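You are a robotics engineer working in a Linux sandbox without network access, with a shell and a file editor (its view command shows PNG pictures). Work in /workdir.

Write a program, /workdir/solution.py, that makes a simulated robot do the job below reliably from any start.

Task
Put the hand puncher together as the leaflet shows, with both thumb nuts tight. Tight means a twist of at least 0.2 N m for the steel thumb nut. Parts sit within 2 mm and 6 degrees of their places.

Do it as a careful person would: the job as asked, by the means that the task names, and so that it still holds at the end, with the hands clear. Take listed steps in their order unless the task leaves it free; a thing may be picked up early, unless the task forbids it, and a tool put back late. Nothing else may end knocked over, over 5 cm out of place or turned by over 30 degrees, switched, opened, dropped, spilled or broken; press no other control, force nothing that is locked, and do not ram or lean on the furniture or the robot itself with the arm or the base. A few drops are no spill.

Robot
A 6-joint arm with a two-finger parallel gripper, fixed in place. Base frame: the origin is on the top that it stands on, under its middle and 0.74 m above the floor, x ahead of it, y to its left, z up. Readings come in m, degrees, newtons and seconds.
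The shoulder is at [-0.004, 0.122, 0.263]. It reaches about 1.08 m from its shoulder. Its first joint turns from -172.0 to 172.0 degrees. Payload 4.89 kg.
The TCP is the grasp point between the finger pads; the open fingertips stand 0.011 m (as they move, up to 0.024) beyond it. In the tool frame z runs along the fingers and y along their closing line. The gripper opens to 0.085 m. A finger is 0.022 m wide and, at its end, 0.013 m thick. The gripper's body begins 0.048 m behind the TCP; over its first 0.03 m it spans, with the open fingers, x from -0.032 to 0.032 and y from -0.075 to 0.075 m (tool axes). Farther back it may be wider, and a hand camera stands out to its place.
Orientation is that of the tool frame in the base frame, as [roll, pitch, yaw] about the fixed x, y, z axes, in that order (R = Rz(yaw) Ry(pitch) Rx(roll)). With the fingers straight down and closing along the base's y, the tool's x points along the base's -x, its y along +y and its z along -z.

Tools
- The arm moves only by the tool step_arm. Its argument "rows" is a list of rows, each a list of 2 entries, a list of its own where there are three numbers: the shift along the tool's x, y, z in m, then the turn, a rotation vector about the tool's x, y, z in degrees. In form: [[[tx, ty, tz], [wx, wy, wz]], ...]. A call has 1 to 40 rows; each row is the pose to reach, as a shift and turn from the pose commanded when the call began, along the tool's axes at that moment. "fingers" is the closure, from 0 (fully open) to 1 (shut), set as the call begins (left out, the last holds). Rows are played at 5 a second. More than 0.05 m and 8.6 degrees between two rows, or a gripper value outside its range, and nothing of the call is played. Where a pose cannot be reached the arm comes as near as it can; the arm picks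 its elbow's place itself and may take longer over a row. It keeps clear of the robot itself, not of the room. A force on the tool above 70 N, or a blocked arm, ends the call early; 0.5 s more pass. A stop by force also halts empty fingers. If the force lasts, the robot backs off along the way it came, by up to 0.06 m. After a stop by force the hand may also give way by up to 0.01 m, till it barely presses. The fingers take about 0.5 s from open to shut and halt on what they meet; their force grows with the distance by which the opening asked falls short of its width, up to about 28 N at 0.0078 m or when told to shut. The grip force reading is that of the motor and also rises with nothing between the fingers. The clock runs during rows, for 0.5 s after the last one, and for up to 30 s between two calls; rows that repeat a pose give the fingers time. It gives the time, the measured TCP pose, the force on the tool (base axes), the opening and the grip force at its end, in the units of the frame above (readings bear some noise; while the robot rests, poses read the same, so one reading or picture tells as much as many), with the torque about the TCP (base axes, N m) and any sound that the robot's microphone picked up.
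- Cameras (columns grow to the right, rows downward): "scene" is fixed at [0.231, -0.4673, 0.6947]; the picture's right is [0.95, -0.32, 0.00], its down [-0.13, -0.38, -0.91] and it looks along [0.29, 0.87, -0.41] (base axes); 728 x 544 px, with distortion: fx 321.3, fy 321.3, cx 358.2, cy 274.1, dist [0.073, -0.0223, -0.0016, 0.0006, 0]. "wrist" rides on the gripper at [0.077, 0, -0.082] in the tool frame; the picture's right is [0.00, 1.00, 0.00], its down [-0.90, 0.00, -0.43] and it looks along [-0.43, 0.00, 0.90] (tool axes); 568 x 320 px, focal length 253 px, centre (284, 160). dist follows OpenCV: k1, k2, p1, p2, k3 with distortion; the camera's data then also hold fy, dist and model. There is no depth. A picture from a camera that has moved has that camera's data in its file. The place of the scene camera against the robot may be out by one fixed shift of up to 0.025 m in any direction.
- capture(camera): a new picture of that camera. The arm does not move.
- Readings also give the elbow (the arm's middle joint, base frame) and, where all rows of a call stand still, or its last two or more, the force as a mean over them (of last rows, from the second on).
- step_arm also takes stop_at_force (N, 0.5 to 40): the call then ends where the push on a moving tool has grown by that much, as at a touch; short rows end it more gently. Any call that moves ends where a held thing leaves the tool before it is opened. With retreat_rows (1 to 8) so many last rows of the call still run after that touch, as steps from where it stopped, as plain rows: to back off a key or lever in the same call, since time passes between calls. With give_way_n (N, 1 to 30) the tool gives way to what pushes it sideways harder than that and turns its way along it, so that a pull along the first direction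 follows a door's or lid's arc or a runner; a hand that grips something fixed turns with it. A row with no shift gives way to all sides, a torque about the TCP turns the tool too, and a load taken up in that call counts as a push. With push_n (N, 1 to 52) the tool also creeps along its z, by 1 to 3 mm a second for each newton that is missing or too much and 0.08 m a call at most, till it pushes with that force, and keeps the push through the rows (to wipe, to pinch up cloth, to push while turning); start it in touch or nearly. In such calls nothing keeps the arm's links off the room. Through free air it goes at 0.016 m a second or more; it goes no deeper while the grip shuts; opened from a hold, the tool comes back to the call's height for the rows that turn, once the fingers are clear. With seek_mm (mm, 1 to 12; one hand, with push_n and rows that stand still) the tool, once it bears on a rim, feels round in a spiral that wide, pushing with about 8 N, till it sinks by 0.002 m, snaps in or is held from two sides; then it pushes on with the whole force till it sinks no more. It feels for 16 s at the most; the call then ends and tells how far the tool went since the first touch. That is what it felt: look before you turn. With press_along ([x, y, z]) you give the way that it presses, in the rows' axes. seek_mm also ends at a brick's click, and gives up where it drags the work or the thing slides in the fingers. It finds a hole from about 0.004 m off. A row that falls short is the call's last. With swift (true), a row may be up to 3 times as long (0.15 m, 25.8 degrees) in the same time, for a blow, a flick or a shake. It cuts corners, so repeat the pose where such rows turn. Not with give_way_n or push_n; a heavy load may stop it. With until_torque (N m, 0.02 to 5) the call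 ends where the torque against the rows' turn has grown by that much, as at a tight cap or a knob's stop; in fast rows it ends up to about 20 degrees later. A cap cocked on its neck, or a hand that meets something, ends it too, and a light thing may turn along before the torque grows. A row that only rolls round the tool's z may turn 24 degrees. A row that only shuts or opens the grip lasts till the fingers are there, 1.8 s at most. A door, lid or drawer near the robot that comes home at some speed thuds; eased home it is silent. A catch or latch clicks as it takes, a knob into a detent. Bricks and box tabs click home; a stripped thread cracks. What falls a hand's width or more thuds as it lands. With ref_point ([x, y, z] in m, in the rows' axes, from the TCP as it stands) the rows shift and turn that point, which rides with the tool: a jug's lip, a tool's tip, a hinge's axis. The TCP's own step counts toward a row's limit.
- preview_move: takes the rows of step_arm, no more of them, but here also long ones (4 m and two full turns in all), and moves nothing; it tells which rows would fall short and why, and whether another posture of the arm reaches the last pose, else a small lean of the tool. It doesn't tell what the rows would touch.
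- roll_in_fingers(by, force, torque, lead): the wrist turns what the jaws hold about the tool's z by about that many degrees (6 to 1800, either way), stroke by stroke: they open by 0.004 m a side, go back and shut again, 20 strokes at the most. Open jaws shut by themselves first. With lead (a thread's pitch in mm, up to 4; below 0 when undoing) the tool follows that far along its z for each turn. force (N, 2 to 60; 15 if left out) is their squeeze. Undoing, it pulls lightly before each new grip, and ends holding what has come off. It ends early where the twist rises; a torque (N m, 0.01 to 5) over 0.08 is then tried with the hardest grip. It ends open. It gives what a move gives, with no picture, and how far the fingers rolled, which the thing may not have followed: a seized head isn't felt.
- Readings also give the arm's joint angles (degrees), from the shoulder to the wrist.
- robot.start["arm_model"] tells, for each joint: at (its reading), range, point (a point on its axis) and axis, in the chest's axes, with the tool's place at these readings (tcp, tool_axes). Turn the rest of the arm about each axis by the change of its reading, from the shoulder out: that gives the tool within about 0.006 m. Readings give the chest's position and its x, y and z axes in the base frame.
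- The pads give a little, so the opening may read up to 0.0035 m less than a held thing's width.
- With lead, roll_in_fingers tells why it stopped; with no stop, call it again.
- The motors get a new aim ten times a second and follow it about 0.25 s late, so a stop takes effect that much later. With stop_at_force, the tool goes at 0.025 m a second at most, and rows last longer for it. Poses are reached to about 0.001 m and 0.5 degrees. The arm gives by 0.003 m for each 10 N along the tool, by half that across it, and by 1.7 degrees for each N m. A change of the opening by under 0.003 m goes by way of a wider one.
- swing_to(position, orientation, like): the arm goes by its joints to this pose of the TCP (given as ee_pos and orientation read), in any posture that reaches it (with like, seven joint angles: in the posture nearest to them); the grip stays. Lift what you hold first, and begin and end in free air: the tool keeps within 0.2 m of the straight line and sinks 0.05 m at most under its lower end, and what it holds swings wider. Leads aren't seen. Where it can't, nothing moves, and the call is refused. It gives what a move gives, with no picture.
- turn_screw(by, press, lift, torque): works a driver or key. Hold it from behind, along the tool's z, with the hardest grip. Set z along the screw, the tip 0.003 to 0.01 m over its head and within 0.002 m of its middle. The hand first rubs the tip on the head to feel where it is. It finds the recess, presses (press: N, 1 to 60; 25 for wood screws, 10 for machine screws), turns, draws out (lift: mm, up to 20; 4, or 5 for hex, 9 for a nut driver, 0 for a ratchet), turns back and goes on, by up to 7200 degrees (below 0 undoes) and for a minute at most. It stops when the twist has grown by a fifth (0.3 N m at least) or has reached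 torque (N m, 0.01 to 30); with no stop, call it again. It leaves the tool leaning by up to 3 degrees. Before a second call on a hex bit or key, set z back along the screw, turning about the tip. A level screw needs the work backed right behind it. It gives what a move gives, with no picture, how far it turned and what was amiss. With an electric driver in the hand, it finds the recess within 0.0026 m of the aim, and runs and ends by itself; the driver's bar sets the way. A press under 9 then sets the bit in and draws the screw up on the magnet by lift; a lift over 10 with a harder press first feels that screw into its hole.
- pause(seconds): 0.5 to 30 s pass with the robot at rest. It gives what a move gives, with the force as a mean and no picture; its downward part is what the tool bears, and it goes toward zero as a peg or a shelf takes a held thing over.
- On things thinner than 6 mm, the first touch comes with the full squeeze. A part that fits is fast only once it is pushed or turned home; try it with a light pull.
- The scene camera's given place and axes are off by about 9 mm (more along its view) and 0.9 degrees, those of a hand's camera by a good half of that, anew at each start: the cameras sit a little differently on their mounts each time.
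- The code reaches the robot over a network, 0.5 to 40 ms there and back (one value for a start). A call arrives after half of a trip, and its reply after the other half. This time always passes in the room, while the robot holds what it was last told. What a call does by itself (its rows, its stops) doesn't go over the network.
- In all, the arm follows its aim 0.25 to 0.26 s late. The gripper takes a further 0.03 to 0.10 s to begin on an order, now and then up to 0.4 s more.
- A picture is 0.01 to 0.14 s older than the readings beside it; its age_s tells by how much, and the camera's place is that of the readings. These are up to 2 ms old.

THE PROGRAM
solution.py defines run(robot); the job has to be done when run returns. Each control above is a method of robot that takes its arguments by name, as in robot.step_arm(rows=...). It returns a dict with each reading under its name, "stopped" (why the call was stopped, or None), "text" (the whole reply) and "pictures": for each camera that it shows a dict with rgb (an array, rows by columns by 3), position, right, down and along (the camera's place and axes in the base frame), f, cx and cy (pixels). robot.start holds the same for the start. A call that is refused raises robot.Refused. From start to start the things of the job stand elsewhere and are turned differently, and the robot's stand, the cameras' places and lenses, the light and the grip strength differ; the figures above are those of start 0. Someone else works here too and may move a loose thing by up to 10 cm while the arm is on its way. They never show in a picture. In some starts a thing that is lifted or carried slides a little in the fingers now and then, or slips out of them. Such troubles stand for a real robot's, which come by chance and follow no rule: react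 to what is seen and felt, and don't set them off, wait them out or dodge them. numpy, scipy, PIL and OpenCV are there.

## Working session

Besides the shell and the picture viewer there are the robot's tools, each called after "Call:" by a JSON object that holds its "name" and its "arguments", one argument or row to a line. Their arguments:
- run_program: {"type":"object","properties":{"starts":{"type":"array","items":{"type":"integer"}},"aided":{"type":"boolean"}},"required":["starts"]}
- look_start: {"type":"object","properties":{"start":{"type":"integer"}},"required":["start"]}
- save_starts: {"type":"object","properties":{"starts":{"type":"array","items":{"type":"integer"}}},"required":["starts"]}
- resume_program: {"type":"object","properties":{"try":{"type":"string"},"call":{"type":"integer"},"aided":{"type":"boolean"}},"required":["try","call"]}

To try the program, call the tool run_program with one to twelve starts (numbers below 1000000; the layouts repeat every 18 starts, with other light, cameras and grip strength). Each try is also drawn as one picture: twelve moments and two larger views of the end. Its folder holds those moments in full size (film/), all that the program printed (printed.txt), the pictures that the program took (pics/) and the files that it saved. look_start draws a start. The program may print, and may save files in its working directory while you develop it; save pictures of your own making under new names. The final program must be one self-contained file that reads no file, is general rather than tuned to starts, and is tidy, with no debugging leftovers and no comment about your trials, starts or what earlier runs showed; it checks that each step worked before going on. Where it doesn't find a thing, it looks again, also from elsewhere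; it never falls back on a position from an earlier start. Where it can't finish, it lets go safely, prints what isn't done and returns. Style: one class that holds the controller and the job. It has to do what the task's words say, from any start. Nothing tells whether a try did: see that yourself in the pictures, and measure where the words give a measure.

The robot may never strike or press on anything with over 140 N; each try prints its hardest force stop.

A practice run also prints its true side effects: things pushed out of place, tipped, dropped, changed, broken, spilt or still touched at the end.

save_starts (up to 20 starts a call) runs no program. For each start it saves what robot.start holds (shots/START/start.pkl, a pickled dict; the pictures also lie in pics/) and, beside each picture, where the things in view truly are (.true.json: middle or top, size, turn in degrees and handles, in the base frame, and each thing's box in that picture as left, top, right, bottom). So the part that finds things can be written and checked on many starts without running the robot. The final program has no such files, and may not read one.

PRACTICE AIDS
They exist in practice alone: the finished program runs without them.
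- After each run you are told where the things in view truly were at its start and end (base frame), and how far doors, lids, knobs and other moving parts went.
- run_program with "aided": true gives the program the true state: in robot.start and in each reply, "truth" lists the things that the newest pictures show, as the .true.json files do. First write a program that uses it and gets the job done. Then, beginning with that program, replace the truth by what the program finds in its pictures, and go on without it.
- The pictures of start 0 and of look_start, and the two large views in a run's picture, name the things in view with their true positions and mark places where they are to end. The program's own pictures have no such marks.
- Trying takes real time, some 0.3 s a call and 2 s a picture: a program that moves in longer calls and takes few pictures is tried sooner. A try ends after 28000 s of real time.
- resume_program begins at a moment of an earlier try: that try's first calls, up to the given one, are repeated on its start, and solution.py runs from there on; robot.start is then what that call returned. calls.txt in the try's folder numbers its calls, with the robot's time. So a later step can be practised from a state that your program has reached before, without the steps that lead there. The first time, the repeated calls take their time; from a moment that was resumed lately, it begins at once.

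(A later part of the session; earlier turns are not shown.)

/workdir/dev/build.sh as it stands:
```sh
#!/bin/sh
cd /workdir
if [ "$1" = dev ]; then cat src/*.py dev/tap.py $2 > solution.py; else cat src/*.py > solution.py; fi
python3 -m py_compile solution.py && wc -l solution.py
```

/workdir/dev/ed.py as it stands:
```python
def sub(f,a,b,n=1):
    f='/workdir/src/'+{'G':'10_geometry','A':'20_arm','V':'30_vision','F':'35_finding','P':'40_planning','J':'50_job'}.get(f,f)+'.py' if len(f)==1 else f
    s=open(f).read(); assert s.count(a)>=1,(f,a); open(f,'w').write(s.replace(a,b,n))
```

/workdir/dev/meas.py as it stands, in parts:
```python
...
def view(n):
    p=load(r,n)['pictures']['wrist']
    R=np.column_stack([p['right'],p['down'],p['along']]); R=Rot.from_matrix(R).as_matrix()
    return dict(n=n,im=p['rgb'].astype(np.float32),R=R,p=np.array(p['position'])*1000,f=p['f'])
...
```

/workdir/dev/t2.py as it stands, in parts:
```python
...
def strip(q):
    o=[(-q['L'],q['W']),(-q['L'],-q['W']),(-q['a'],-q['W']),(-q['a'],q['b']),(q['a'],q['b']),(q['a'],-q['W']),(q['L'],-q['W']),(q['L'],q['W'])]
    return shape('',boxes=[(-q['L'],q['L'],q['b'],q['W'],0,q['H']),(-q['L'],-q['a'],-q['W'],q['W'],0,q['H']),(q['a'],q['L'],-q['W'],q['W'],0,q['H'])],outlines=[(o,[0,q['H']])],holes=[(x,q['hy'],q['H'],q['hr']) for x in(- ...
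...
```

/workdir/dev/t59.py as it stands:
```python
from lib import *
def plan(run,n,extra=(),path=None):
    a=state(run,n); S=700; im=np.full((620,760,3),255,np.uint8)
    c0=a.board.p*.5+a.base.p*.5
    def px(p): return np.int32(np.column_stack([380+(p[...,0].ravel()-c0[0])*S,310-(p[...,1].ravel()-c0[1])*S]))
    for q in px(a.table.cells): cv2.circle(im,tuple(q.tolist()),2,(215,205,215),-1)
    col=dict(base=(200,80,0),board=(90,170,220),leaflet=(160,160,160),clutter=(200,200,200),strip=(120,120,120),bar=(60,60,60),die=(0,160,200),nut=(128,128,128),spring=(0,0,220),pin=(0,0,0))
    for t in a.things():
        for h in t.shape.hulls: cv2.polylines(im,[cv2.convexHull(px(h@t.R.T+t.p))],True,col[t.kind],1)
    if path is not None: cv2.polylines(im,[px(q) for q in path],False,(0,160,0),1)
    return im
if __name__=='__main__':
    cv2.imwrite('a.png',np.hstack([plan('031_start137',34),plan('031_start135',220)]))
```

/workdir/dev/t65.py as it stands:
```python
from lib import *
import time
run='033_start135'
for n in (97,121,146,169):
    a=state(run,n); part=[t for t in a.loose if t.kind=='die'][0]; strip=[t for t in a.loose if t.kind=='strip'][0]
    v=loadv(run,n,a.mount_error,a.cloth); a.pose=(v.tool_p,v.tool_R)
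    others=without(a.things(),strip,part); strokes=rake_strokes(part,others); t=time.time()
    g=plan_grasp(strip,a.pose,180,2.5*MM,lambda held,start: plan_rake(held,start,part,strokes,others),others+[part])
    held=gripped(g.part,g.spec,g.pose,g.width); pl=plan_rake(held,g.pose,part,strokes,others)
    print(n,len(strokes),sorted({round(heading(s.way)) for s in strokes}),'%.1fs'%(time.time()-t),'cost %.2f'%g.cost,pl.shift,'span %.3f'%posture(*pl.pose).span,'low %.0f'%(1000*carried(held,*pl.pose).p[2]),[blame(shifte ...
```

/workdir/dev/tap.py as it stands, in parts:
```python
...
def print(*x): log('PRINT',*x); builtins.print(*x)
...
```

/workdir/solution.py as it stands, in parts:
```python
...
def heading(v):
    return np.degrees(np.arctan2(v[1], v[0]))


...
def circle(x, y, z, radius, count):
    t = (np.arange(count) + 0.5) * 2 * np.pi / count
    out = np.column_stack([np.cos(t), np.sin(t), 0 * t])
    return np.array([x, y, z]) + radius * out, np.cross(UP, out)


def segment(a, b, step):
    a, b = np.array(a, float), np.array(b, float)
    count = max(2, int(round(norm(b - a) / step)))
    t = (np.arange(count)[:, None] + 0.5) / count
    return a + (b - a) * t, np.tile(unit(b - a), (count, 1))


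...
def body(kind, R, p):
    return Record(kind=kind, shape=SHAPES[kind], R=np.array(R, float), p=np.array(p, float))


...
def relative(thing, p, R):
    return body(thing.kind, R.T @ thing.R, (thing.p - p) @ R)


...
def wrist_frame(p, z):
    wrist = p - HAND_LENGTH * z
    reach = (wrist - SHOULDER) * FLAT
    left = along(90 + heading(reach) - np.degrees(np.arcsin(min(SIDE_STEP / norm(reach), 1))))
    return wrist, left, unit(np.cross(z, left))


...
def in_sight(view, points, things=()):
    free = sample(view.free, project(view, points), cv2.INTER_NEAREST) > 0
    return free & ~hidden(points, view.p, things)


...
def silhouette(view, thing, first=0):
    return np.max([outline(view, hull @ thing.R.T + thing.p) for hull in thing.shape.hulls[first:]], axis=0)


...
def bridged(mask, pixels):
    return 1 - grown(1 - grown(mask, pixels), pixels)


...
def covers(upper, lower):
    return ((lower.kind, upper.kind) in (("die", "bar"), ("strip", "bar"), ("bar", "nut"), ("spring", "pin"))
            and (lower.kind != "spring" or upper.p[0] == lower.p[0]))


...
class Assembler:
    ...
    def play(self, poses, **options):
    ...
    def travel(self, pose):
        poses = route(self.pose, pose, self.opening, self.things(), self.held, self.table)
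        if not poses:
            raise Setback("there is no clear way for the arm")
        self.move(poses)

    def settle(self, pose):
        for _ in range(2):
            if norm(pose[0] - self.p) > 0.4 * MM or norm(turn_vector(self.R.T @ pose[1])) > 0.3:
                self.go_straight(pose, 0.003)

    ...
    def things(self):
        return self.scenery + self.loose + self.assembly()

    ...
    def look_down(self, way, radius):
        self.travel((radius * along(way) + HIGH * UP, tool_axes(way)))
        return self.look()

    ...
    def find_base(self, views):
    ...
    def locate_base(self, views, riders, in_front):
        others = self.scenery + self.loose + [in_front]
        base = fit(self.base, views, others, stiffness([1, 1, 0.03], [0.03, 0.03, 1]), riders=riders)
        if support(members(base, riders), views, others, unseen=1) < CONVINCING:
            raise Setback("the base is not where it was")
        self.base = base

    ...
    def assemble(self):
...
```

```bash
cd /workdir/dev; cat > /tmp/e.py <<'E'
from ed import sub
def doc(f,sig,text):
    ind=' '*(len(sig)-len(sig.lstrip())+4)
    sub(f,sig+'\n',sig+'\n'+ind+'"""'+text+'"""\n')
doc('G','def circle(x, y, z, radius, count):','Points and tangents of a level circle.')
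doc('G','def segment(a, b, step):','Points and tangents of a straight edge.')
doc('G','def body(kind, R, p):','A thing: the model of a kind, with its axes R and its origin at p.')
doc('G','def relative(thing, p, R):','A thing as given in the frame that is at p with the axes R.')
doc('A','def wrist_frame(p, z):','For a tool at p that points along z: the wrist\'s place, the elbow\'s axis and the direction of the last link.')
doc('V','def in_sight(view, points, things=()):','Which points show in a view, neither behind the fingers nor behind the things.')
doc('F','def silhouette(view, thing, first=0):','The pixels that a thing covers, counting its solids from the given one on.')
doc('F','def bridged(mask, pixels):','A mask with its narrow gaps closed.')
doc('P','def covers(upper, lower):','Whether a fitted part hides another one from view.')
doc('J','class Assembler:','Controls the robot, keeps track of where things are, and does the job.')
sub('J','''and does the job."""
''','''and does the job."""

''')
doc('J','    def play(self, poses, **options):','Sends the tool through the poses; returns why it stopped early, if it did.')
doc('J','    def travel(self, pose):','Goes to a pose by a way that is clear of all known things.')
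doc('J','    def settle(self, pose):','Removes the error that a long move leaves.')
doc('J','    def find_base(self, views):','Seeks the base in the views; tells whether it is there.')
doc('J','    def locate_base(self, views, riders, in_front):','Follows the small shifts of the base, which slides when a part is pushed home.')
doc('J','    def assemble(self):','Fits the parts in the leaflet\'s order, tightens the nuts before the springs go in, and checks the whole.')
sub('J','''            self.look_down(heading(self.p), 0.5)
        except Setback as setback:''','''            self.look_down(heading(self.p), 0.5)
        except (Setback, ValueError) as setback:''')
E
PYTHONPATH=. python3 /tmp/e.py; cd ..; dev/build.sh; awk 'length>120 {print NR": "$0}' solution.py; cd dev; python3 t67.py; python3 t65.py | head -2
```

```text
1843 solution.py
['via [565. -45.] h-0', 'direct']
97 29 [-179, -169, 81, 91, 101, 111, 121, 131, 141, 151, 161, 171] 36.7s cost 6.28 [ 0.009  0.058 -0.   ] span 0.799 low 11 ['board 2.0', 'board 2.0']
121 29 [-179, -169, 81, 91, 101, 111, 121, 131, 141, 151, 161, 171] 32.7s cost 3.32 [-0.02   0.033 -0.   ] span 0.799 low 11 ['board 2.0', 'board 2.0']
```

Call:
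{"name": "run_program", "arguments": {
  "starts": [152,153,154,155,156,157,158,159,160,161,162,163]
}}

```text
start 152: the program ran to its end; ended at 1580 s after 661 calls; force stops 0; side effects: none; picture: runs/035_start152/film.png
truly, at the start (base frame, m): hand punch base middle [0.559, 0.039, 0.027], turned -179.0 degrees; stop strip middle [0.93, 0.017, 0.016], turned 180.0 degrees; guide bar middle [0.93, -0.061, 0.016], turned 180.0 degrees; punch die middle [0.815, -0.129, 0.009], turned -104.0 degrees; rubber spring middle [0.663, -0.073, 0.01], turned -152.0 degrees; punch pin middle [0.704, -0.145, 0.024], turned 72.0 degrees; punch die middle [1.063, -0.02, 0.009], turned 4.0 degrees; rubber spring middle [0.675, 0.122, 0.01], turned -78.0 degrees; punch pin middle [0.939, 0.105, 0.033], turned 131.0 degrees; steel thumb nut middle [0.535, -0.055, 0.008], turned -6.0 degrees; steel thumb nut middle [0.716, -0.092, 0.008], turned -46.0 degrees; plate cleaner cap middle [0.55, -0.47, 0.231], turned -165.0 degrees; plate cleaner flip lid middle [0.558, -0.499, 0.254], turned to 125.0 degrees (shut 0.0, open 140.0); plate cleaner bottle middle [0.55, -0.47, 0.119], turned -165.0 degrees; leaflet middle [0.856, -0.336, 0.133], turned 164.0 degrees; large printing plate middle [0.276, -0.356, 0.0], turned -180.0 degrees
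truly, at the end (base frame, m): hand punch base middle [0.558, 0.038, 0.027], turned -180.0 degrees; stop strip middle [0.559, 0.026, 0.025], turned 180.0 degrees; guide bar middle [0.557, 0.035, 0.038], turned 180.0 degrees; punch die middle [0.592, 0.053, 0.02], turned -69.0 degrees; rubber spring middle [0.663, -0.073, 0.01], turned -152.0 degrees; punch pin middle [0.704, -0.145, 0.024], turned 72.0 degrees; rubber spring middle [0.675, 0.122, 0.01], turned -78.0 degrees; punch pin middle [0.939, 0.105, 0.033], turned 131.0 degrees; steel thumb nut middle [0.298, -0.287, 0.014], turned -151.0 degrees; steel thumb nut middle [0.636, 0.017, 0.052], turned -65.0 degrees; plate cleaner cap middle [0.55, -0.47, 0.231], turned -165.0 degrees; plate cleaner flip lid middle [0.558, -0.499, 0.254], turned to 125.0 degrees (shut 0.0, open 140.0); plate cleaner bottle middle [0.55, -0.47, 0.119], turned -165.0 degrees
truly, parts that move: plate cleaner flip lid turns from 0 (shut) to 140 (open) degrees: 125 at the start, 125 to 125 on the way, 125 at the end
Setback: the nut is not between the jaws.
Setback: the nut is not where it was.
Setback: the nut is not where it was.
Setback: the nut is not where it was.
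Setback: the nut is not where it was.
Setback: the nut is not where it was.
Setback: the nut is not where it was.
Not done: fit a nut, fit a spring, fit a spring, fit a pin, fit a pin, tighten a nut, tighten a nut.

start 153: the program ran to its end; ended at 1126 s after 400 calls; force stops 0; side effects: none; picture: runs/035_start153/film.png
truly, at the start (base frame, m): hand punch base middle [0.526, -0.163, 0.027], turned 106.0 degrees; stop strip middle [0.811, -0.504, 0.016], turned 135.0 degrees; guide bar middle [0.729, -0.594, 0.014], turned -42.0 degrees; punch die middle [0.879, -0.626, 0.009], turned -162.0 degrees; rubber spring middle [0.589, -0.326, 0.01], turned -49.0 degrees; punch pin middle [0.585, -0.499, 0.024], turned 5.0 degrees; punch die middle [0.938, -0.563, 0.011], turned -139.0 degrees; rubber spring middle [0.643, -0.38, 0.01], turned 112.0 degrees; punch pin middle [0.487, -0.299, 0.024], turned -31.0 degrees; steel thumb nut middle [0.745, -0.284, 0.008], turned -43.0 degrees; steel thumb nut middle [0.416, -0.369, 0.008], turned 9.0 degrees
truly, at the end (base frame, m): hand punch base middle [0.524, -0.163, 0.027], turned 107.0 degrees; stop strip middle [0.513, -0.166, 0.024], turned 107.0 degrees; guide bar middle [0.521, -0.164, 0.038], turned 107.0 degrees; rubber spring middle [0.549, -0.191, 0.052], turned -37.0 degrees; punch pin middle [0.528, -0.126, 0.056], turned 33.0 degrees; rubber spring middle [0.529, -0.126, 0.052], turned 121.0 degrees; punch pin middle [0.549, -0.191, 0.056], turned -23.0 degrees; steel thumb nut middle [0.481, -0.094, 0.052], turned 164.0 degrees; steel thumb nut middle [0.526, -0.244, 0.052], turned -16.0 degrees
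The hand puncher is assembled and both nuts are tight.

start 154: the program ran to its end; ended at 1185 s after 422 calls; force stops 0; side effects: none; picture: runs/035_start154/film.png
truly, at the start (base frame, m): hand punch base middle [0.317, -0.317, 0.027], turned 157.0 degrees; stop strip middle [0.674, -0.615, 0.016], turned 136.0 degrees; guide bar middle [0.589, -0.719, 0.013], turned -55.0 degrees; punch die middle [0.66, -0.538, 0.018], turned -36.0 degrees; rubber spring middle [0.741, -0.608, 0.019], turned -41.0 degrees; punch pin middle [0.47, -0.651, 0.024], turned -24.0 degrees; punch die middle [0.646, -0.474, 0.018], turned -159.0 degrees; rubber spring middle [0.691, -0.696, 0.019], turned 102.0 degrees; punch pin middle [0.726, -0.544, 0.033], turned -178.0 degrees; steel thumb nut middle [0.763, -0.764, 0.008], turned -103.0 degrees; steel thumb nut middle [0.413, -0.442, 0.008], turned -99.0 degrees
truly, at the end (base frame, m): hand punch base middle [0.318, -0.314, 0.027], turned 157.0 degrees; stop strip middle [0.313, -0.325, 0.024], turned 157.0 degrees; guide bar middle [0.317, -0.317, 0.038], turned 157.0 degrees; punch pin middle [0.355, -0.314, 0.056], turned -27.0 degrees; punch pin middle [0.293, -0.288, 0.056], turned 159.0 degrees; steel thumb nut middle [0.237, -0.303, 0.052], turned -163.0 degrees; steel thumb nut middle [0.38, -0.365, 0.052], turned -140.0 degrees
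Setback: the nut is not where it was.
The hand puncher is assembled and both nuts are tight.

start 155: the program ran to its end; ended at 1496 s after 683 calls; force stops 0; side effects: none; picture: runs/035_start155/film.png
truly, at the start (base frame, m): hand punch base middle [0.425, -0.266, 0.027], turned 121.0 degrees; stop strip middle [0.753, -0.563, 0.016], turned -51.0 degrees; guide bar middle [0.685, -0.63, 0.016], turned 135.0 degrees; punch die middle [0.699, -0.442, 0.018], turned -55.0 degrees; rubber spring middle [0.566, -0.612, 0.01], turned -134.0 degrees; punch pin middle [0.625, -0.676, 0.024], turned -115.0 degrees; punch die middle [0.518, -0.524, 0.012], turned -135.0 degrees; rubber spring middle [0.575, -0.43, 0.01], turned -11.0 degrees; punch pin middle [0.465, -0.458, 0.024], turned -105.0 degrees; steel thumb nut middle [0.835, -0.688, 0.008], turned 153.0 degrees; steel thumb nut middle [0.902, -0.601, 0.008], turned -96.0 degrees
truly, at the end (base frame, m): hand punch base middle [0.424, -0.265, 0.027], turned 120.0 degrees; stop strip middle [0.413, -0.271, 0.025], turned 120.0 degrees; guide bar middle [0.422, -0.266, 0.038], turned 120.0 degrees; rubber spring middle [0.566, -0.612, 0.01], turned -134.0 degrees; punch pin middle [0.625, -0.676, 0.024], turned -115.0 degrees; rubber spring middle [0.575, -0.43, 0.01], turned -11.0 degrees; punch pin middle [0.465, -0.458, 0.024], turned -105.0 degrees; steel thumb nut middle [0.444, -0.344, 0.052], turned 74.0 degrees
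Setback: the nut is not between the jaws.
Setback: the nut is not where it was.
Setback: no loose nut was found.
Setback: no loose nut was found.
Setback: no loose nut was found.
Setback: no loose nut was found.
Setback: no loose nut was found.
Not done: fit a nut, fit a spring, fit a spring, fit a pin, fit a pin, tighten a nut, tighten a nut.

start 156: the program ran to its end; ended at 1172 s after 436 calls; force stops 0; side effects: none; picture: runs/035_start156/film.png
truly, at the start (base frame, m): hand punch base middle [0.492, -0.282, 0.027], turned -92.0 degrees; stop strip middle [0.741, -0.575, 0.016], turned 135.0 degrees; guide bar middle [0.685, -0.63, 0.016], turned 135.0 degrees; punch die middle [0.813, -0.719, 0.009], turned -87.0 degrees; rubber spring middle [0.653, -0.327, 0.01], turned -23.0 degrees; punch pin middle [0.611, -0.397, 0.024], turned 120.0 degrees; punch die middle [0.899, -0.598, 0.009], turned -25.0 degrees; rubber spring middle [0.495, -0.509, 0.01], turned 25.0 degrees; punch pin middle [0.55, -0.455, 0.024], turned -43.0 degrees; steel thumb nut middle [0.388, -0.424, 0.008], turned -33.0 degrees; steel thumb nut middle [0.509, -0.613, 0.008], turned 119.0 degrees
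truly, at the end (base frame, m): hand punch base middle [0.49, -0.282, 0.027], turned -91.0 degrees; stop strip middle [0.502, -0.282, 0.025], turned -91.0 degrees; guide bar middle [0.493, -0.283, 0.038], turned -91.0 degrees; rubber spring middle [0.475, -0.249, 0.052], turned -32.0 degrees; punch pin middle [0.475, -0.248, 0.056], turned 128.0 degrees; rubber spring middle [0.475, -0.317, 0.052], turned 34.0 degrees; punch pin middle [0.475, -0.316, 0.056], turned -34.0 degrees; steel thumb nut middle [0.514, -0.205, 0.052], turned -26.0 degrees; steel thumb nut middle [0.51, -0.361, 0.052], turned 107.0 degrees
Setback: the nut is not between the fingers.
The hand puncher is assembled and both nuts are tight.

start 157: the program ran to its end; ended at 1088 s after 373 calls; force stops 0; side effects: none; picture: runs/035_start157/film.png
truly, at the start (base frame, m): hand punch base middle [0.478, 0.027, 0.027], turned 42.0 degrees; stop strip middle [0.931, 0.038, 0.016], turned 178.0 degrees; guide bar middle [0.951, -0.036, 0.016], turned 1.0 degrees; punch die middle [0.847, -0.147, 0.009], turned 61.0 degrees; rubber spring middle [0.638, -0.143, 0.01], turned -33.0 degrees; punch pin middle [0.974, 0.109, 0.033], turned -98.0 degrees; punch die middle [1.103, 0.116, 0.009], turned 126.0 degrees; rubber spring middle [0.705, -0.091, 0.01], turned -36.0 degrees; punch pin middle [0.761, 0.119, 0.033], turned -27.0 degrees; steel thumb nut middle [0.676, -0.003, 0.008], turned 9.0 degrees; steel thumb nut middle [0.647, 0.11, 0.008], turned -179.0 degrees; plate cleaner cap middle [0.55, -0.47, 0.231], turned -165.0 degrees; plate cleaner flip lid middle [0.558, -0.499, 0.254], turned to 125.0 degrees (shut 0.0, open 140.0); plate cleaner bottle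 middle [0.55, -0.47, 0.119], turned -165.0 degrees; large printing plate middle [0.276, -0.356, 0.0], turned -180.0 degrees; leaflet middle [0.848, -0.305, 0.133], turned 179.0 degrees
truly, at the end (base frame, m): hand punch base middle [0.474, 0.029, 0.027], turned 42.0 degrees; stop strip middle [0.467, 0.038, 0.024], turned 42.0 degrees; guide bar middle [0.472, 0.031, 0.038], turned 42.0 degrees; rubber spring middle [0.459, -0.005, 0.052], turned -33.0 degrees; punch pin middle [0.509, 0.041, 0.056], turned -116.0 degrees; rubber spring middle [0.509, 0.041, 0.052], turned -36.0 degrees; punch pin middle [0.459, -0.004, 0.056], turned -46.0 degrees; steel thumb nut middle [0.517, 0.098, 0.052], turned -47.0 degrees; steel thumb nut middle [0.402, -0.007, 0.052], turned 139.0 degrees; plate cleaner cap middle [0.55, -0.47, 0.231], turned -165.0 degrees
truly, parts that move: plate cleaner flip lid turns from 0 (shut) to 140 (open) degrees: 125 at the start, 125 to 125 on the way, 125 at the end
The hand puncher is assembled and both nuts are tight.

start 158: the program ran to its end; ended at 2226 s after 971 calls; force stops 0; side effects: none; picture: runs/035_start158/film.png
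truly, at the start (base frame, m): hand punch base middle [0.545, 0.132, 0.027], turned -155.0 degrees; stop strip middle [1.061, 0.194, 0.014], turned 166.0 degrees; guide bar middle [0.93, 0.039, 0.016], turned 180.0 degrees; punch die middle [0.717, 0.19, 0.011], turned -92.0 degrees; rubber spring middle [1.078, 0.029, 0.01], turned -34.0 degrees; punch pin middle [0.842, -0.029, 0.024], turned 173.0 degrees; punch die middle [0.763, -0.017, 0.009], turned -5.0 degrees; rubber spring middle [0.597, 0.014, 0.01], turned -158.0 degrees; punch pin middle [0.639, 0.015, 0.024], turned -92.0 degrees; steel thumb nut middle [0.892, 0.224, 0.009], turned -97.0 degrees; steel thumb nut middle [0.813, 0.173, 0.017], turned -55.0 degrees
truly, at the end (base frame, m): hand punch base middle [0.544, 0.132, 0.027], turned -156.0 degrees; stop strip middle [0.549, 0.121, 0.024], turned -156.0 degrees; guide bar middle [0.546, 0.129, 0.038], turned -156.0 degrees; punch die middle [0.569, 0.16, 0.02], turned 126.0 degrees; rubber spring middle [1.157, 0.083, 0.01], turned -32.0 degrees; punch pin middle [0.842, -0.029, 0.024], turned 173.0 degrees; punch die middle [0.507, 0.132, 0.02], turned -1.0 degrees; rubber spring middle [0.569, 0.159, 0.052], turned -132.0 degrees; punch pin middle [0.639, 0.015, 0.024], turned -92.0 degrees; steel thumb nut middle [0.482, 0.08, 0.052], turned -144.0 degrees; steel thumb nut middle [0.624, 0.144, 0.052], turned -81.0 degrees; plate cleaner cap middle [0.55, -0.37, 0.231], turned -165.0 degrees
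truly, parts that move: plate cleaner flip lid turns from 0 (shut) to 140 (open) degrees: 125 at the start, 125 to 125 on the way, 125 at the end
Setback: the die is no longer in the fingers.
Setback: the die is no longer in the fingers.
Setback: the nut is no longer in the fingers.
Setback: the nut is no longer in the fingers.
Setback: the spring is not between the fingers.
Setback: the spring cannot be grasped as it lies.
Setback: the spring cannot be grasped as it lies.
Setback: the spring cannot be grasped as it lies.
Setback: the spring cannot be grasped as it lies.
Setback: the spring cannot be grasped as it lies.
Setback: the spring cannot be grasped as it lies.
Not done: fit a spring, fit a pin, fit a pin.

start 159: the program ran to its end; ended at 1212 s after 428 calls; force stops 0; side effects: none; picture: runs/035_start159/film.png
truly, at the start (base frame, m): hand punch base middle [0.616, 0.027, 0.027], turned -93.0 degrees; stop strip middle [1.091, 0.145, 0.012], turned -150.0 degrees; guide bar middle [0.93, -0.011, 0.016], turned 180.0 degrees; punch die middle [0.974, -0.096, 0.009], turned -154.0 degrees; rubber spring middle [0.703, 0.162, 0.01], turned -71.0 degrees; punch pin middle [0.926, 0.123, 0.033], turned 86.0 degrees; punch die middle [0.823, 0.046, 0.018], turned -1.0 degrees; rubber spring middle [0.7, 0.081, 0.01], turned -136.0 degrees; punch pin middle [0.525, 0.036, 0.024], turned 109.0 degrees; steel thumb nut middle [0.787, 0.18, 0.008], turned 20.0 degrees; steel thumb nut middle [0.701, 0.021, 0.008], turned -178.0 degrees
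truly, at the end (base frame, m): hand punch base middle [0.613, 0.027, 0.027], turned -94.0 degrees; stop strip middle [0.625, 0.025, 0.024], turned -94.0 degrees; guide bar middle [0.616, 0.026, 0.038], turned -94.0 degrees; rubber spring middle [0.596, -0.007, 0.052], turned -84.0 degrees; punch pin middle [0.597, -0.007, 0.056], turned 71.0 degrees; rubber spring middle [0.601, 0.061, 0.052], turned -128.0 degrees; punch pin middle [0.601, 0.061, 0.056], turned 117.0 degrees; steel thumb nut middle [0.63, -0.053, 0.052], turned -33.0 degrees; steel thumb nut middle [0.64, 0.103, 0.052], turned 172.0 degrees
truly, parts that move: plate cleaner flip lid turns from 0 (shut) to 140 (open) degrees: 125 at the start, 125 to 125 on the way, 125 at the end
Setback: the die is no longer in the fingers.
The hand puncher is assembled and both nuts are tight.

start 160: the program ran to its end; ended at 1533 s after 569 calls; force stops 0; side effects: none; picture: runs/035_start160/film.png
truly, at the start (base frame, m): hand punch base middle [0.597, -0.198, 0.027], turned 24.0 degrees; stop strip middle [0.907, -0.499, 0.016], turned 136.0 degrees; guide bar middle [0.88, -0.625, 0.016], turned 165.0 degrees; punch die middle [0.8, -0.369, 0.018], turned 123.0 degrees; rubber spring middle [0.722, -0.242, 0.01], turned 177.0 degrees; punch pin middle [0.742, -0.446, 0.035], turned 136.0 degrees; punch die middle [0.782, -0.469, 0.018], turned -129.0 degrees; rubber spring middle [0.728, -0.551, 0.01], turned -48.0 degrees; punch pin middle [0.615, -0.465, 0.024], turned 42.0 degrees; steel thumb nut middle [0.853, -0.32, 0.017], turned -95.0 degrees; steel thumb nut middle [0.68, -0.407, 0.008], turned -179.0 degrees
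truly, at the end (base frame, m): hand punch base middle [0.596, -0.196, 0.027], turned 23.0 degrees; stop strip middle [0.591, -0.184, 0.024], turned 23.0 degrees; guide bar middle [0.594, -0.194, 0.038], turned 24.0 degrees; rubber spring middle [0.571, -0.223, 0.052], turned 161.0 degrees; punch pin middle [0.632, -0.196, 0.056], turned 127.0 degrees; rubber spring middle [0.632, -0.196, 0.052], turned -20.0 degrees; punch pin middle [0.571, -0.224, 0.056], turned 46.0 degrees; steel thumb nut middle [0.658, -0.145, 0.052], turned 96.0 degrees; steel thumb nut middle [0.515, -0.207, 0.052], turned 162.0 degrees
Setback: the die is no longer in the fingers.
Setback: the bar is no longer in the fingers.
Setback: the pin is no longer in the fingers.
The hand puncher is assembled and both nuts are tight.

start 161: the program ran to its end; ended at 1164 s after 427 calls; force stops 0; side effects: none; picture: runs/035_start161/film.png
truly, at the start (base frame, m): hand punch base middle [0.501, 0.112, 0.027], turned 130.0 degrees; stop strip middle [1.075, 0.166, 0.013], turned 42.0 degrees; guide bar middle [0.93, 0.039, 0.016], turned 180.0 degrees; punch die middle [0.9, -0.034, 0.009], turned 97.0 degrees; rubber spring middle [0.799, 0.168, 0.019], turned -75.0 degrees; punch pin middle [0.958, -0.054, 0.024], turned 45.0 degrees; punch die middle [0.616, -0.067, 0.009], turned -123.0 degrees; rubber spring middle [0.819, 0.227, 0.01], turned 2.0 degrees; punch pin middle [0.742, 0.14, 0.033], turned -25.0 degrees; steel thumb nut middle [0.668, 0.0, 0.008], turned 132.0 degrees; steel thumb nut middle [0.665, 0.198, 0.008], turned -26.0 degrees
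truly, at the end (base frame, m): hand punch base middle [0.499, 0.11, 0.027], turned 130.0 degrees; stop strip middle [0.489, 0.103, 0.024], turned 130.0 degrees; guide bar middle [0.497, 0.108, 0.038], turned 130.0 degrees; rubber spring middle [0.533, 0.094, 0.052], turned -85.0 degrees; punch pin middle [0.489, 0.146, 0.056], turned 55.0 degrees; rubber spring middle [0.489, 0.146, 0.052], turned 21.0 degrees; punch pin middle [0.533, 0.093, 0.056], turned -34.0 degrees; steel thumb nut middle [0.432, 0.156, 0.052], turned 133.0 degrees; steel thumb nut middle [0.533, 0.036, 0.052], turned -58.0 degrees; plate cleaner cap middle [0.55, -0.37, 0.231], turned -165.0 degrees
truly, parts that move: plate cleaner flip lid turns from 0 (shut) to 140 (open) degrees: 125 at the start, 125 to 125 on the way, 125 at the end
Setback: the nut is no longer in the fingers.
The hand puncher is assembled and both nuts are tight.

start 162: the program ran to its end; ended at 1106 s after 379 calls; force stops 0; side effects: none; picture: runs/035_start162/film.png
truly, at the start (base frame, m): hand punch base middle [0.455, 0.092, 0.027], turned 171.0 degrees; stop strip middle [0.936, 0.106, 0.016], turned 177.0 degrees; guide bar middle [0.974, -0.001, 0.016], turned 162.0 degrees; punch die middle [0.801, -0.056, 0.009], turned -116.0 degrees; rubber spring middle [0.584, -0.001, 0.01], turned -10.0 degrees; punch pin middle [0.955, 0.212, 0.024], turned -128.0 degrees; punch die middle [1.091, 0.12, 0.009], turned -179.0 degrees; rubber spring middle [0.669, 0.118, 0.01], turned -77.0 degrees; punch pin middle [0.833, 0.208, 0.016], turned 176.0 degrees; steel thumb nut middle [0.692, -0.003, 0.008], turned 80.0 degrees; steel thumb nut middle [0.616, 0.134, 0.008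], turned 78.0 degrees
truly, at the end (base frame, m): hand punch base middle [0.454, 0.091, 0.027], turned 170.0 degrees; stop strip middle [0.453, 0.08, 0.024], turned 170.0 degrees; guide bar middle [0.454, 0.089, 0.038], turned 170.0 degrees; rubber spring middle [0.49, 0.101, 0.052], turned -2.0 degrees; punch pin middle [0.423, 0.112, 0.056], turned -137.0 degrees; rubber spring middle [0.423, 0.112, 0.052], turned -83.0 degrees; punch pin middle [0.49, 0.101, 0.056], turned -164.0 degrees; steel thumb nut middle [0.374, 0.083, 0.052], turned 62.0 degrees; steel thumb nut middle [0.527, 0.057, 0.052], turned 44.0 degrees; plate cleaner cap middle [0.55, -0.37, 0.231], turned -165.0 degrees
truly, parts that move: plate cleaner flip lid turns from 0 (shut) to 140 (open) degrees: 125 at the start, 125 to 125 on the way, 125 at the end
The hand puncher is assembled and both nuts are tight.

start 163: the program ran to its end; ended at 1345 s after 515 calls; force stops 0; side effects: none; picture: runs/035_start163/film.png
truly, at the start (base frame, m): hand punch base middle [0.49, 0.054, 0.027], turned 173.0 degrees; stop strip middle [0.997, 0.085, 0.015], turned -38.0 degrees; guide bar middle [0.934, -0.113, 0.014], turned 153.0 degrees; punch die middle [0.791, -0.079, 0.018], turned 62.0 degrees; rubber spring middle [0.78, -0.13, 0.01], turned 40.0 degrees; punch pin middle [0.527, -0.077, 0.024], turned 56.0 degrees; punch die middle [0.869, 0.126, 0.009], turned -144.0 degrees; rubber spring middle [0.612, -0.14, 0.01], turned 113.0 degrees; punch pin middle [0.65, -0.04, 0.014], turned -93.0 degrees; steel thumb nut middle [0.666, -0.105, 0.008], turned 69.0 degrees; steel thumb nut middle [0.793, 0.069, 0.017], turned -82.0 degrees; plate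 cleaner cap middle [0.5, -0.47, 0.231], turned -165.0 degrees; plate cleaner flip lid middle [0.508, -0.499, 0.254], turned to 125.0 degrees (shut 0.0, open 140.0); plate cleaner bottle middle [0.5, -0.47, 0.119], turned -165.0 degrees; large printing plate middle [0.226, -0.356, 0.0], turned -180.0 degrees
truly, at the end (base frame, m): hand punch base middle [0.49, 0.054, 0.027], turned 172.0 degrees; stop strip middle [0.487, 0.042, 0.025], turned 172.0 degrees; guide bar middle [0.489, 0.05, 0.038], turned 172.0 degrees; punch die middle [0.526, 0.064, 0.02], turned 94.0 degrees; rubber spring middle [0.458, 0.073, 0.052], turned 53.0 degrees; punch pin middle [0.525, 0.063, 0.056], turned 69.0 degrees; punch die middle [0.458, 0.073, 0.02], turned -152.0 degrees; rubber spring middle [0.526, 0.063, 0.052], turned 127.0 degrees; punch pin middle [0.458, 0.073, 0.056], turned -134.0 degrees; steel thumb nut middle [0.564, 0.021, 0.052], turned 63.0 degrees; steel thumb nut middle [0.409, 0.042, 0.052], turned -122.0 degrees
truly, parts that move: plate cleaner flip lid turns from 0 (shut) to 140 (open) degrees: 125 at the start, 125 to 125 on the way, 125 at the end
Setback: the bar is no longer in the fingers.
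Setback: the nut is no longer in the fingers.
The hand puncher is assembled and both nuts are tight.
```

```bash
cd /workdir; for s in 152 155; do ls runs/035_start$s; grep -n -B12 -A6 "roll_in" runs/035_start$s/calls.txt | cut -c1-200 | head -70; ls runs/035_start$s/pics | wc -l; done; ls runs/035_start152/pics | head; ls runs/035_start152/film
```

```text
calls.txt
film
film.png
pics
printed.txt
solution.py
187-187 434.4 s step_arm
188-188 436.0 s step_arm
189-189 438.9 s step_arm
190-190 438.9 s capture
191-191 440.1 s step_arm
192-192 440.1 s capture
193-193 446.2 s step_arm
194-194 447.3 s step_arm
195-195 447.3 s capture
196-196 448.9 s step_arm
197-197 450.4 s step_arm
198-198 453.3 s step_arm
199:199 474.0 s roll_in_fingers
200:200 492.4 s roll_in_fingers
201-201 493.5 s step_arm
202-202 495.6 s step_arm
203-203 497.1 s step_arm
204-204 500.2 s step_arm
205-205 500.3 s capture
206-206 502.9 s step_arm
--
278-278 690.2 s step_arm
279-279 691.7 s step_arm
280-280 694.6 s step_arm
281-281 694.6 s capture
282-282 695.8 s step_arm
283-283 695.8 s capture
284-284 701.8 s step_arm
285-285 702.7 s step_arm
286-286 702.8 s capture
287-287 704.3 s step_arm
288-288 705.8 s step_arm
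289-289 708.7 s step_arm
290:290 769.3 s roll_in_fingers
291:291 828.7 s roll_in_fingers
292:292 860.3 s roll_in_fingers
293-293 862.2 s step_arm
294-294 863.5 s step_arm
295-295 865.2 s step_arm
296-296 865.2 s capture
297-297 868.1 s step_arm
298-298 868.1 s capture
534
calls.txt
film
film.png
pics
printed.txt
solution.py
200-200 448.4 s step_arm
201-201 449.9 s step_arm
202-202 452.8 s step_arm
203-203 452.8 s capture
204-204 453.9 s step_arm
205-205 453.9 s capture
206-206 460.5 s step_arm
207-207 461.4 s step_arm
208-208 461.4 s capture
209-209 463.0 s step_arm
210-210 464.5 s step_arm
211-211 467.6 s step_arm
212:212 487.7 s roll_in_fingers
213:213 506.9 s roll_in_fingers
214-214 508.0 s step_arm
215-215 509.9 s step_arm
216-216 511.2 s step_arm
217-217 514.1 s step_arm
218-218 514.1 s capture
219-219 516.8 s step_arm
--
370-370 816.9 s step_arm
371-371 818.4 s step_arm
372-372 821.3 s step_arm
373-373 821.3 s capture
374-374 822.4 s step_arm
375-375 822.4 s capture
376-376 828.9 s step_arm
377-377 829.8 s step_arm
378-378 829.8 s capture
379-379 831.3 s step_arm
380-380 832.9 s step_arm
381-381 836.0 s step_arm
382:382 898.4 s roll_in_fingers
383:383 967.1 s roll_in_fingers
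384-384 969.0 s step_arm
385-385 970.4 s step_arm
386-386 972.0 s step_arm
387-387 972.0 s capture
388-388 975.4 s step_arm
389-389 975.4 s capture
556
000_scene.json
000_scene.png
000_wrist.json
000_wrist.png
005_wrist.json
005_wrist.png
007_wrist.json
007_wrist.png
010_wrist.json
010_wrist.png
00_0s.png
01_43s.png
02_97s.png
03_158s.png
04_210s.png
05_293s.png
06_382s.png
07_581s.png
08_829s.png
09_1165s.png
10_1369s.png
11_1580s.png
```

```bash
cd /workdir; cp solution.py dev/sol_035.py; ls runs/035_start152/pics | grep png | tr '\n' ' ' | cut -c1-1500; echo; sed -n 170,200p runs/035_start152/calls.txt | tr '\n' ';'; cat runs/035_start152/pics/005_wrist.json
```

```text
000_scene.png 000_wrist.png 005_wrist.png 007_wrist.png 010_wrist.png 013_wrist.png 015_wrist.png 018_wrist.png 020_wrist.png 023_wrist.png 025_wrist.png 027_wrist.png 030_wrist.png 032_wrist.png 034_wrist.png 037_wrist.png 039_wrist.png 047_wrist.png 050_wrist.png 054_wrist.png 064_wrist.png 066_wrist.png 074_wrist.png 076_wrist.png 080_wrist.png 089_wrist.png 091_wrist.png 094_wrist.png 096_wrist.png 103_wrist.png 105_wrist.png 115_wrist.png 117_wrist.png 124_wrist.png 126_wrist.png 130_wrist.png 141_wrist.png 143_wrist.png 145_wrist.png 148_wrist.png 151_wrist.png 158_wrist.png 160_wrist.png 165_wrist.png 176_wrist.png 178_wrist.png 180_wrist.png 182_wrist.png 185_wrist.png 191_wrist.png 193_wrist.png 198_wrist.png 209_wrist.png 211_wrist.png 213_wrist.png 215_wrist.png 222_wrist.png 224_wrist.png 227_wrist.png 239_wrist.png 241_wrist.png 243_wrist.png 245_wrist.png 247_wrist.png 249_wrist.png 251_wrist.png 253_wrist.png 255_wrist.png 257_wrist.png 260_wrist.png 262_wrist.png 264_wrist.png 266_wrist.png 268_wrist.png 270_wrist.png 272_wrist.png 274_wrist.png 276_wrist.png 278_wrist.png 280_wrist.png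 284_wrist.png 286_wrist.png 288_wrist.png 290_wrist.png 292_wrist.png 294_wrist.png 298_wrist.png 300_wrist.png 302_wrist.png 304_wrist.png 306_wrist.png 308_wrist.png 311_wrist.png 313_wrist.png 319_wrist.png 321_wrist.png 324_wrist.png 336_wrist.png 338_wrist.png 340_wrist.png 343_wrist.png 348_wrist.png 350_wrist.png 352_wrist.png 354_wrist.png 356_wrist.png 358_wrist.png 36

170 387.3 s step_arm;171 392.1 s step_arm;172 408.0 s step_arm;173 409.1 s step_arm;174 410.2 s step_arm;175 412.3 s step_arm;176 413.4 s step_arm;177 415.1 s step_arm;178 415.1 s capture;179 418.1 s step_arm;180 418.1 s capture;181 422.1 s step_arm;182 422.1 s capture;183 426.2 s step_arm;184 426.2 s capture;185 429.4 s step_arm;186 432.9 s step_arm;187 434.4 s step_arm;188 436.0 s step_arm;189 438.9 s step_arm;190 438.9 s capture;191 440.1 s step_arm;192 440.1 s capture;193 446.2 s step_arm;194 447.3 s step_arm;195 447.3 s capture;196 448.9 s step_arm;197 450.4 s step_arm;198 453.3 s step_arm;199 474.0 s roll_in_fingers;200 492.4 s roll_in_fingers;{"position": [0.3324, -0.0894, 0.4802], "right": [0.2566, 0.9666, 0.0031], "down": [0.8721, -0.2329, 0.4304], "along": [0.4167, -0.1078, -0.9026], "f": 252.8, "cx": 284.0, "cy": 160.0, "age_s": 0.025}
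```

```bash
cd /workdir/dev; cat > pics.py <<'E'
import sys,glob,cv2,numpy as np
def pics(run):
    caps=[int(l.split()[0]) for l in open(f'/workdir/runs/{run}/calls.txt') if 'capture' in l]
    fs=sorted((f for f in glob.glob(f'/workdir/runs/{run}/pics/*_wrist.png') if not f.endswith('/000_wrist.png')),key=lambda f:int(f.split('/')[-1].split('_')[0]))
    return dict(zip(caps,fs))
if __name__=='__main__':
    ims=[]
    for a in sys.argv[1:]:
        run,ns=a.split(':'); P=pics(run)
        for n in ns.split(','):
            k=min(P,key=lambda k:abs(k-int(n))); im=cv2.imread(P[k]); cv2.putText(im,'%s #%d'%(run[-3:],k),(4,16),0,.5,(0,255,255),1); ims.append(im)
    while len(ims)%2: ims.append(ims[0]*0)
    cv2.imwrite('/workdir/dev/a.png',np.vstack([np.hstack(ims[i:i+2]) for i in range(0,len(ims),2)]))
E
python3 pics.py 035_start152:190,192,195,205 035_start155:203,205,208,218
```

```text
(no output)
```

View /workdir/dev/a.png

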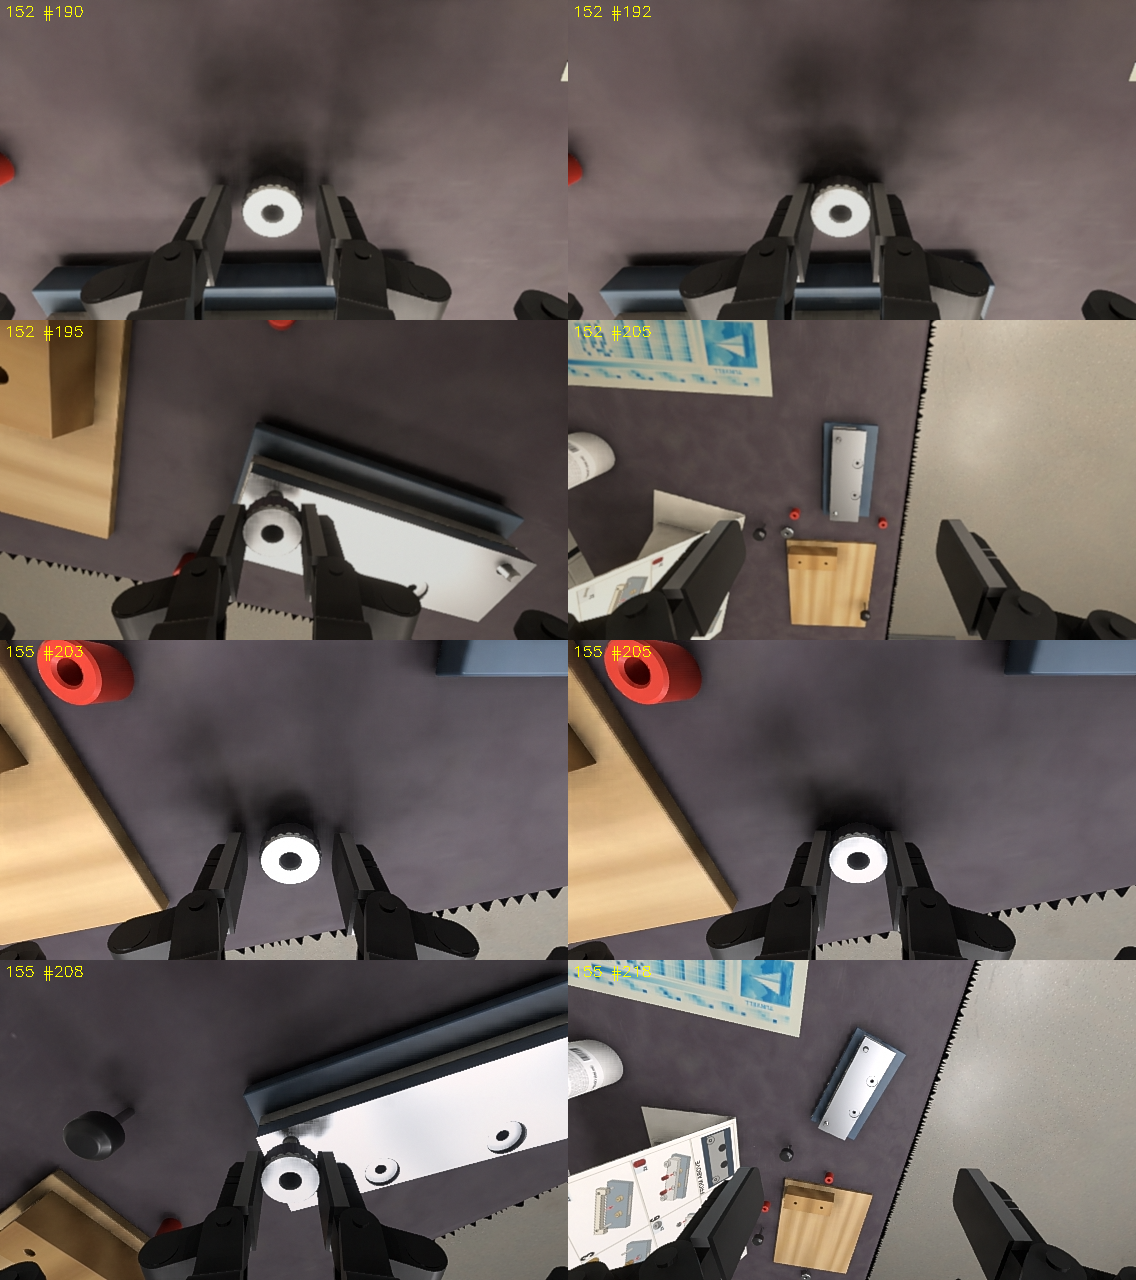

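```bash
cd /workdir; cat > solution.py <<'E'
import numpy as np
def show(o):
    print('\n'.join(l[:400] for l in o['text'].split('\n') if l.strip() and not l.startswith(('joint','elbow','chest'))));print('--')
def run(robot):
    show(robot.start)
    print([(t['name'],t['centre'],t['tilt']) for t in robot.capture(camera='wrist').get('truth',[])])
    show(robot.roll_in_fingers(by=1800,force=15,torque=0.21,lead=1.25))
    print([(t['name'],t['centre'],t['tilt']) for t in robot.capture(camera='wrist').get('truth',[])])
    show(robot.roll_in_fingers(by=1800,force=15,torque=0.21,lead=1.25))
    print([(t['name'],t['centre'],t['tilt']) for t in robot.capture(camera='wrist').get('truth',[])])
E
```

```text
(no output)
```

Call:
{"name": "resume_program", "arguments": {
  "try": "035_start152",
  "call": 198,
  "aided": true
}}

```text
start 152: the program ran to its end; ended at 489 s after 5 calls; force stops 0; side effects: none; picture: runs/036_start152/film.png
truly, at the start (base frame, m): hand punch base middle [0.559, 0.039, 0.027], turned -179.0 degrees; stop strip middle [0.93, 0.017, 0.016], turned 180.0 degrees; guide bar middle [0.93, -0.061, 0.016], turned 180.0 degrees; punch die middle [0.815, -0.129, 0.009], turned -104.0 degrees; rubber spring middle [0.663, -0.073, 0.01], turned -152.0 degrees; punch pin middle [0.704, -0.145, 0.024], turned 72.0 degrees; punch die middle [1.063, -0.02, 0.009], turned 4.0 degrees; rubber spring middle [0.675, 0.122, 0.01], turned -78.0 degrees; punch pin middle [0.939, 0.105, 0.033], turned 131.0 degrees; steel thumb nut middle [0.535, -0.055, 0.008], turned -6.0 degrees; steel thumb nut middle [0.716, -0.092, 0.008], turned -46.0 degrees; plate cleaner cap middle [0.55, -0.47, 0.231], turned -165.0 degrees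; plate cleaner flip lid middle [0.558, -0.499, 0.254], turned to 125.0 degrees (shut 0.0, open 140.0); plate cleaner bottle middle [0.55, -0.47, 0.119], turned -165.0 degrees; leaflet middle [0.856, -0.336, 0.133], turned 164.0 degrees; large printing plate middle [0.276, -0.356, 0.0], turned -180.0 degrees
truly, at the end (base frame, m): hand punch base middle [0.557, 0.041, 0.027], turned 179.0 degrees; stop strip middle [0.557, 0.029, 0.025], turned 179.0 degrees; guide bar middle [0.558, 0.038, 0.038], turned 179.0 degrees; rubber spring middle [0.663, -0.073, 0.01], turned -152.0 degrees; punch pin middle [0.704, -0.145, 0.024], turned 72.0 degrees; rubber spring middle [0.675, 0.122, 0.01], turned -78.0 degrees; punch pin middle [0.94, 0.107, 0.033], turned 131.0 degrees; steel thumb nut middle [1.025, -0.242, 0.014], turned 170.0 degrees; steel thumb nut middle [0.716, -0.092, 0.008], turned -46.0 degrees; punch parts board middle [0.891, 0.013, 0.021], turned 180.0 degrees; leaflet middle [0.856, -0.336, 0.133], turned 164.0 degrees
truly, parts that move: plate cleaner flip lid turns from 0 (shut) to 140 (open) degrees: 125 at the start, 125 to 125 on the way, 125 at the end
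.8, 0.9]
wrist_torque: [-0.01, -0.02, -0.03]
opening: 0.0268
grip_force: 39.5
stopped in row 11: the force on the tool changed by as much as was asked; the commanded pose now lies on the row's line, as far along as the tool got
--
[('hand punch base', [0.557, 0.041, 0.027], 0), ('stop strip', [0.557, 0.029, 0.025], 0), ('guide bar', [0.558, 0.038, 0.038], 0), ('punch die', [0.592, 0.056, 0.02], 0), ('rubber spring', [0.663, -0.073, 0.01], 0), ('punch pin', [0.704, -0.145, 0.024], 0), ('punch die', [0.524, 0.056, 0.02], 0), ('rubber spring', [0.675, 0.122, 0.01], 0), ('punch pin', [0.94, 0.107, 0.033], 0), ('steel thumb nut', [0.636, 0.013, 0.062], 0), ('steel thumb nut', [0.716, -0.092, 0.008], 0), ('punch parts board', [0.891, 0.013, 0.021], 0), ('leaflet', [0.856, -0.336, 0.133], 0)]
time_s: 487.5
ee_pos: [0.6341, 0.0171, 0.0787]
orientation: [-180.0, 0.4, -162.7]
ft_force: [-0.4, -0.2, -0.1]
mean force: [-0.27, 0.12, 0.02]
wrist_torque: [-0.04, -0.01, -0.01]
opening: 0.0001
grip_force: 32.5
fingers rolled: 450.0
strokes: 3
stopped: the grip shut on nothing
--
[('hand punch base', [0.557, 0.041, 0.027], 0), ('stop strip', [0.557, 0.029, 0.025], 0), ('guide bar', [0.558, 0.038, 0.038], 0), ('punch die', [0.592, 0.056, 0.02], 0), ('rubber spring', [0.663, -0.073, 0.01], 0), ('punch pin', [0.704, -0.145, 0.024], 0), ('punch die', [0.524, 0.056, 0.02], 0), ('rubber spring', [0.675, 0.122, 0.01], 0), ('punch pin', [0.94, 0.107, 0.033], 0), ('steel thumb nut', [1.025, -0.242, 0.014], 90), ('steel thumb nut', [0.716, -0.092, 0.008], 0), ('punch parts board', [0.891, 0.013, 0.021], 0), ('leaflet', [0.856, -0.336, 0.133], 0)]
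time_s: 489.5
ee_pos: [0.6341, 0.0171, 0.0787]
orientation: [-180.0, 0.4, -162.7]
ft_force: [0.0, 0.3, 0.8]
mean force: [-0.11, 0.17, -0.08]
wrist_torque: [0.01, 0.01, 0.0]
opening: 0.0001
grip_force: 32.2
fingers rolled: 0.0
strokes: 0
stopped: the jaws are shut, and hold nothing
--
[('hand punch base', [0.557, 0.041, 0.027], 0), ('stop strip', [0.557, 0.029, 0.025], 0), ('guide bar', [0.558, 0.038, 0.038], 0), ('punch die', [0.592, 0.056, 0.02], 0), ('rubber spring', [0.663, -0.073, 0.01], 0), ('punch pin', [0.704, -0.145, 0.024], 0), ('punch die', [0.524, 0.056, 0.02], 0), ('rubber spring', [0.675, 0.122, 0.01], 0), ('punch pin', [0.94, 0.107, 0.033], 0), ('steel thumb nut', [1.025, -0.242, 0.014], 90), ('steel thumb nut', [0.716, -0.092, 0.008], 0), ('punch parts board', [0.891, 0.013, 0.021], 0), ('leaflet', [0.856, -0.336, 0.133], 0)]
```

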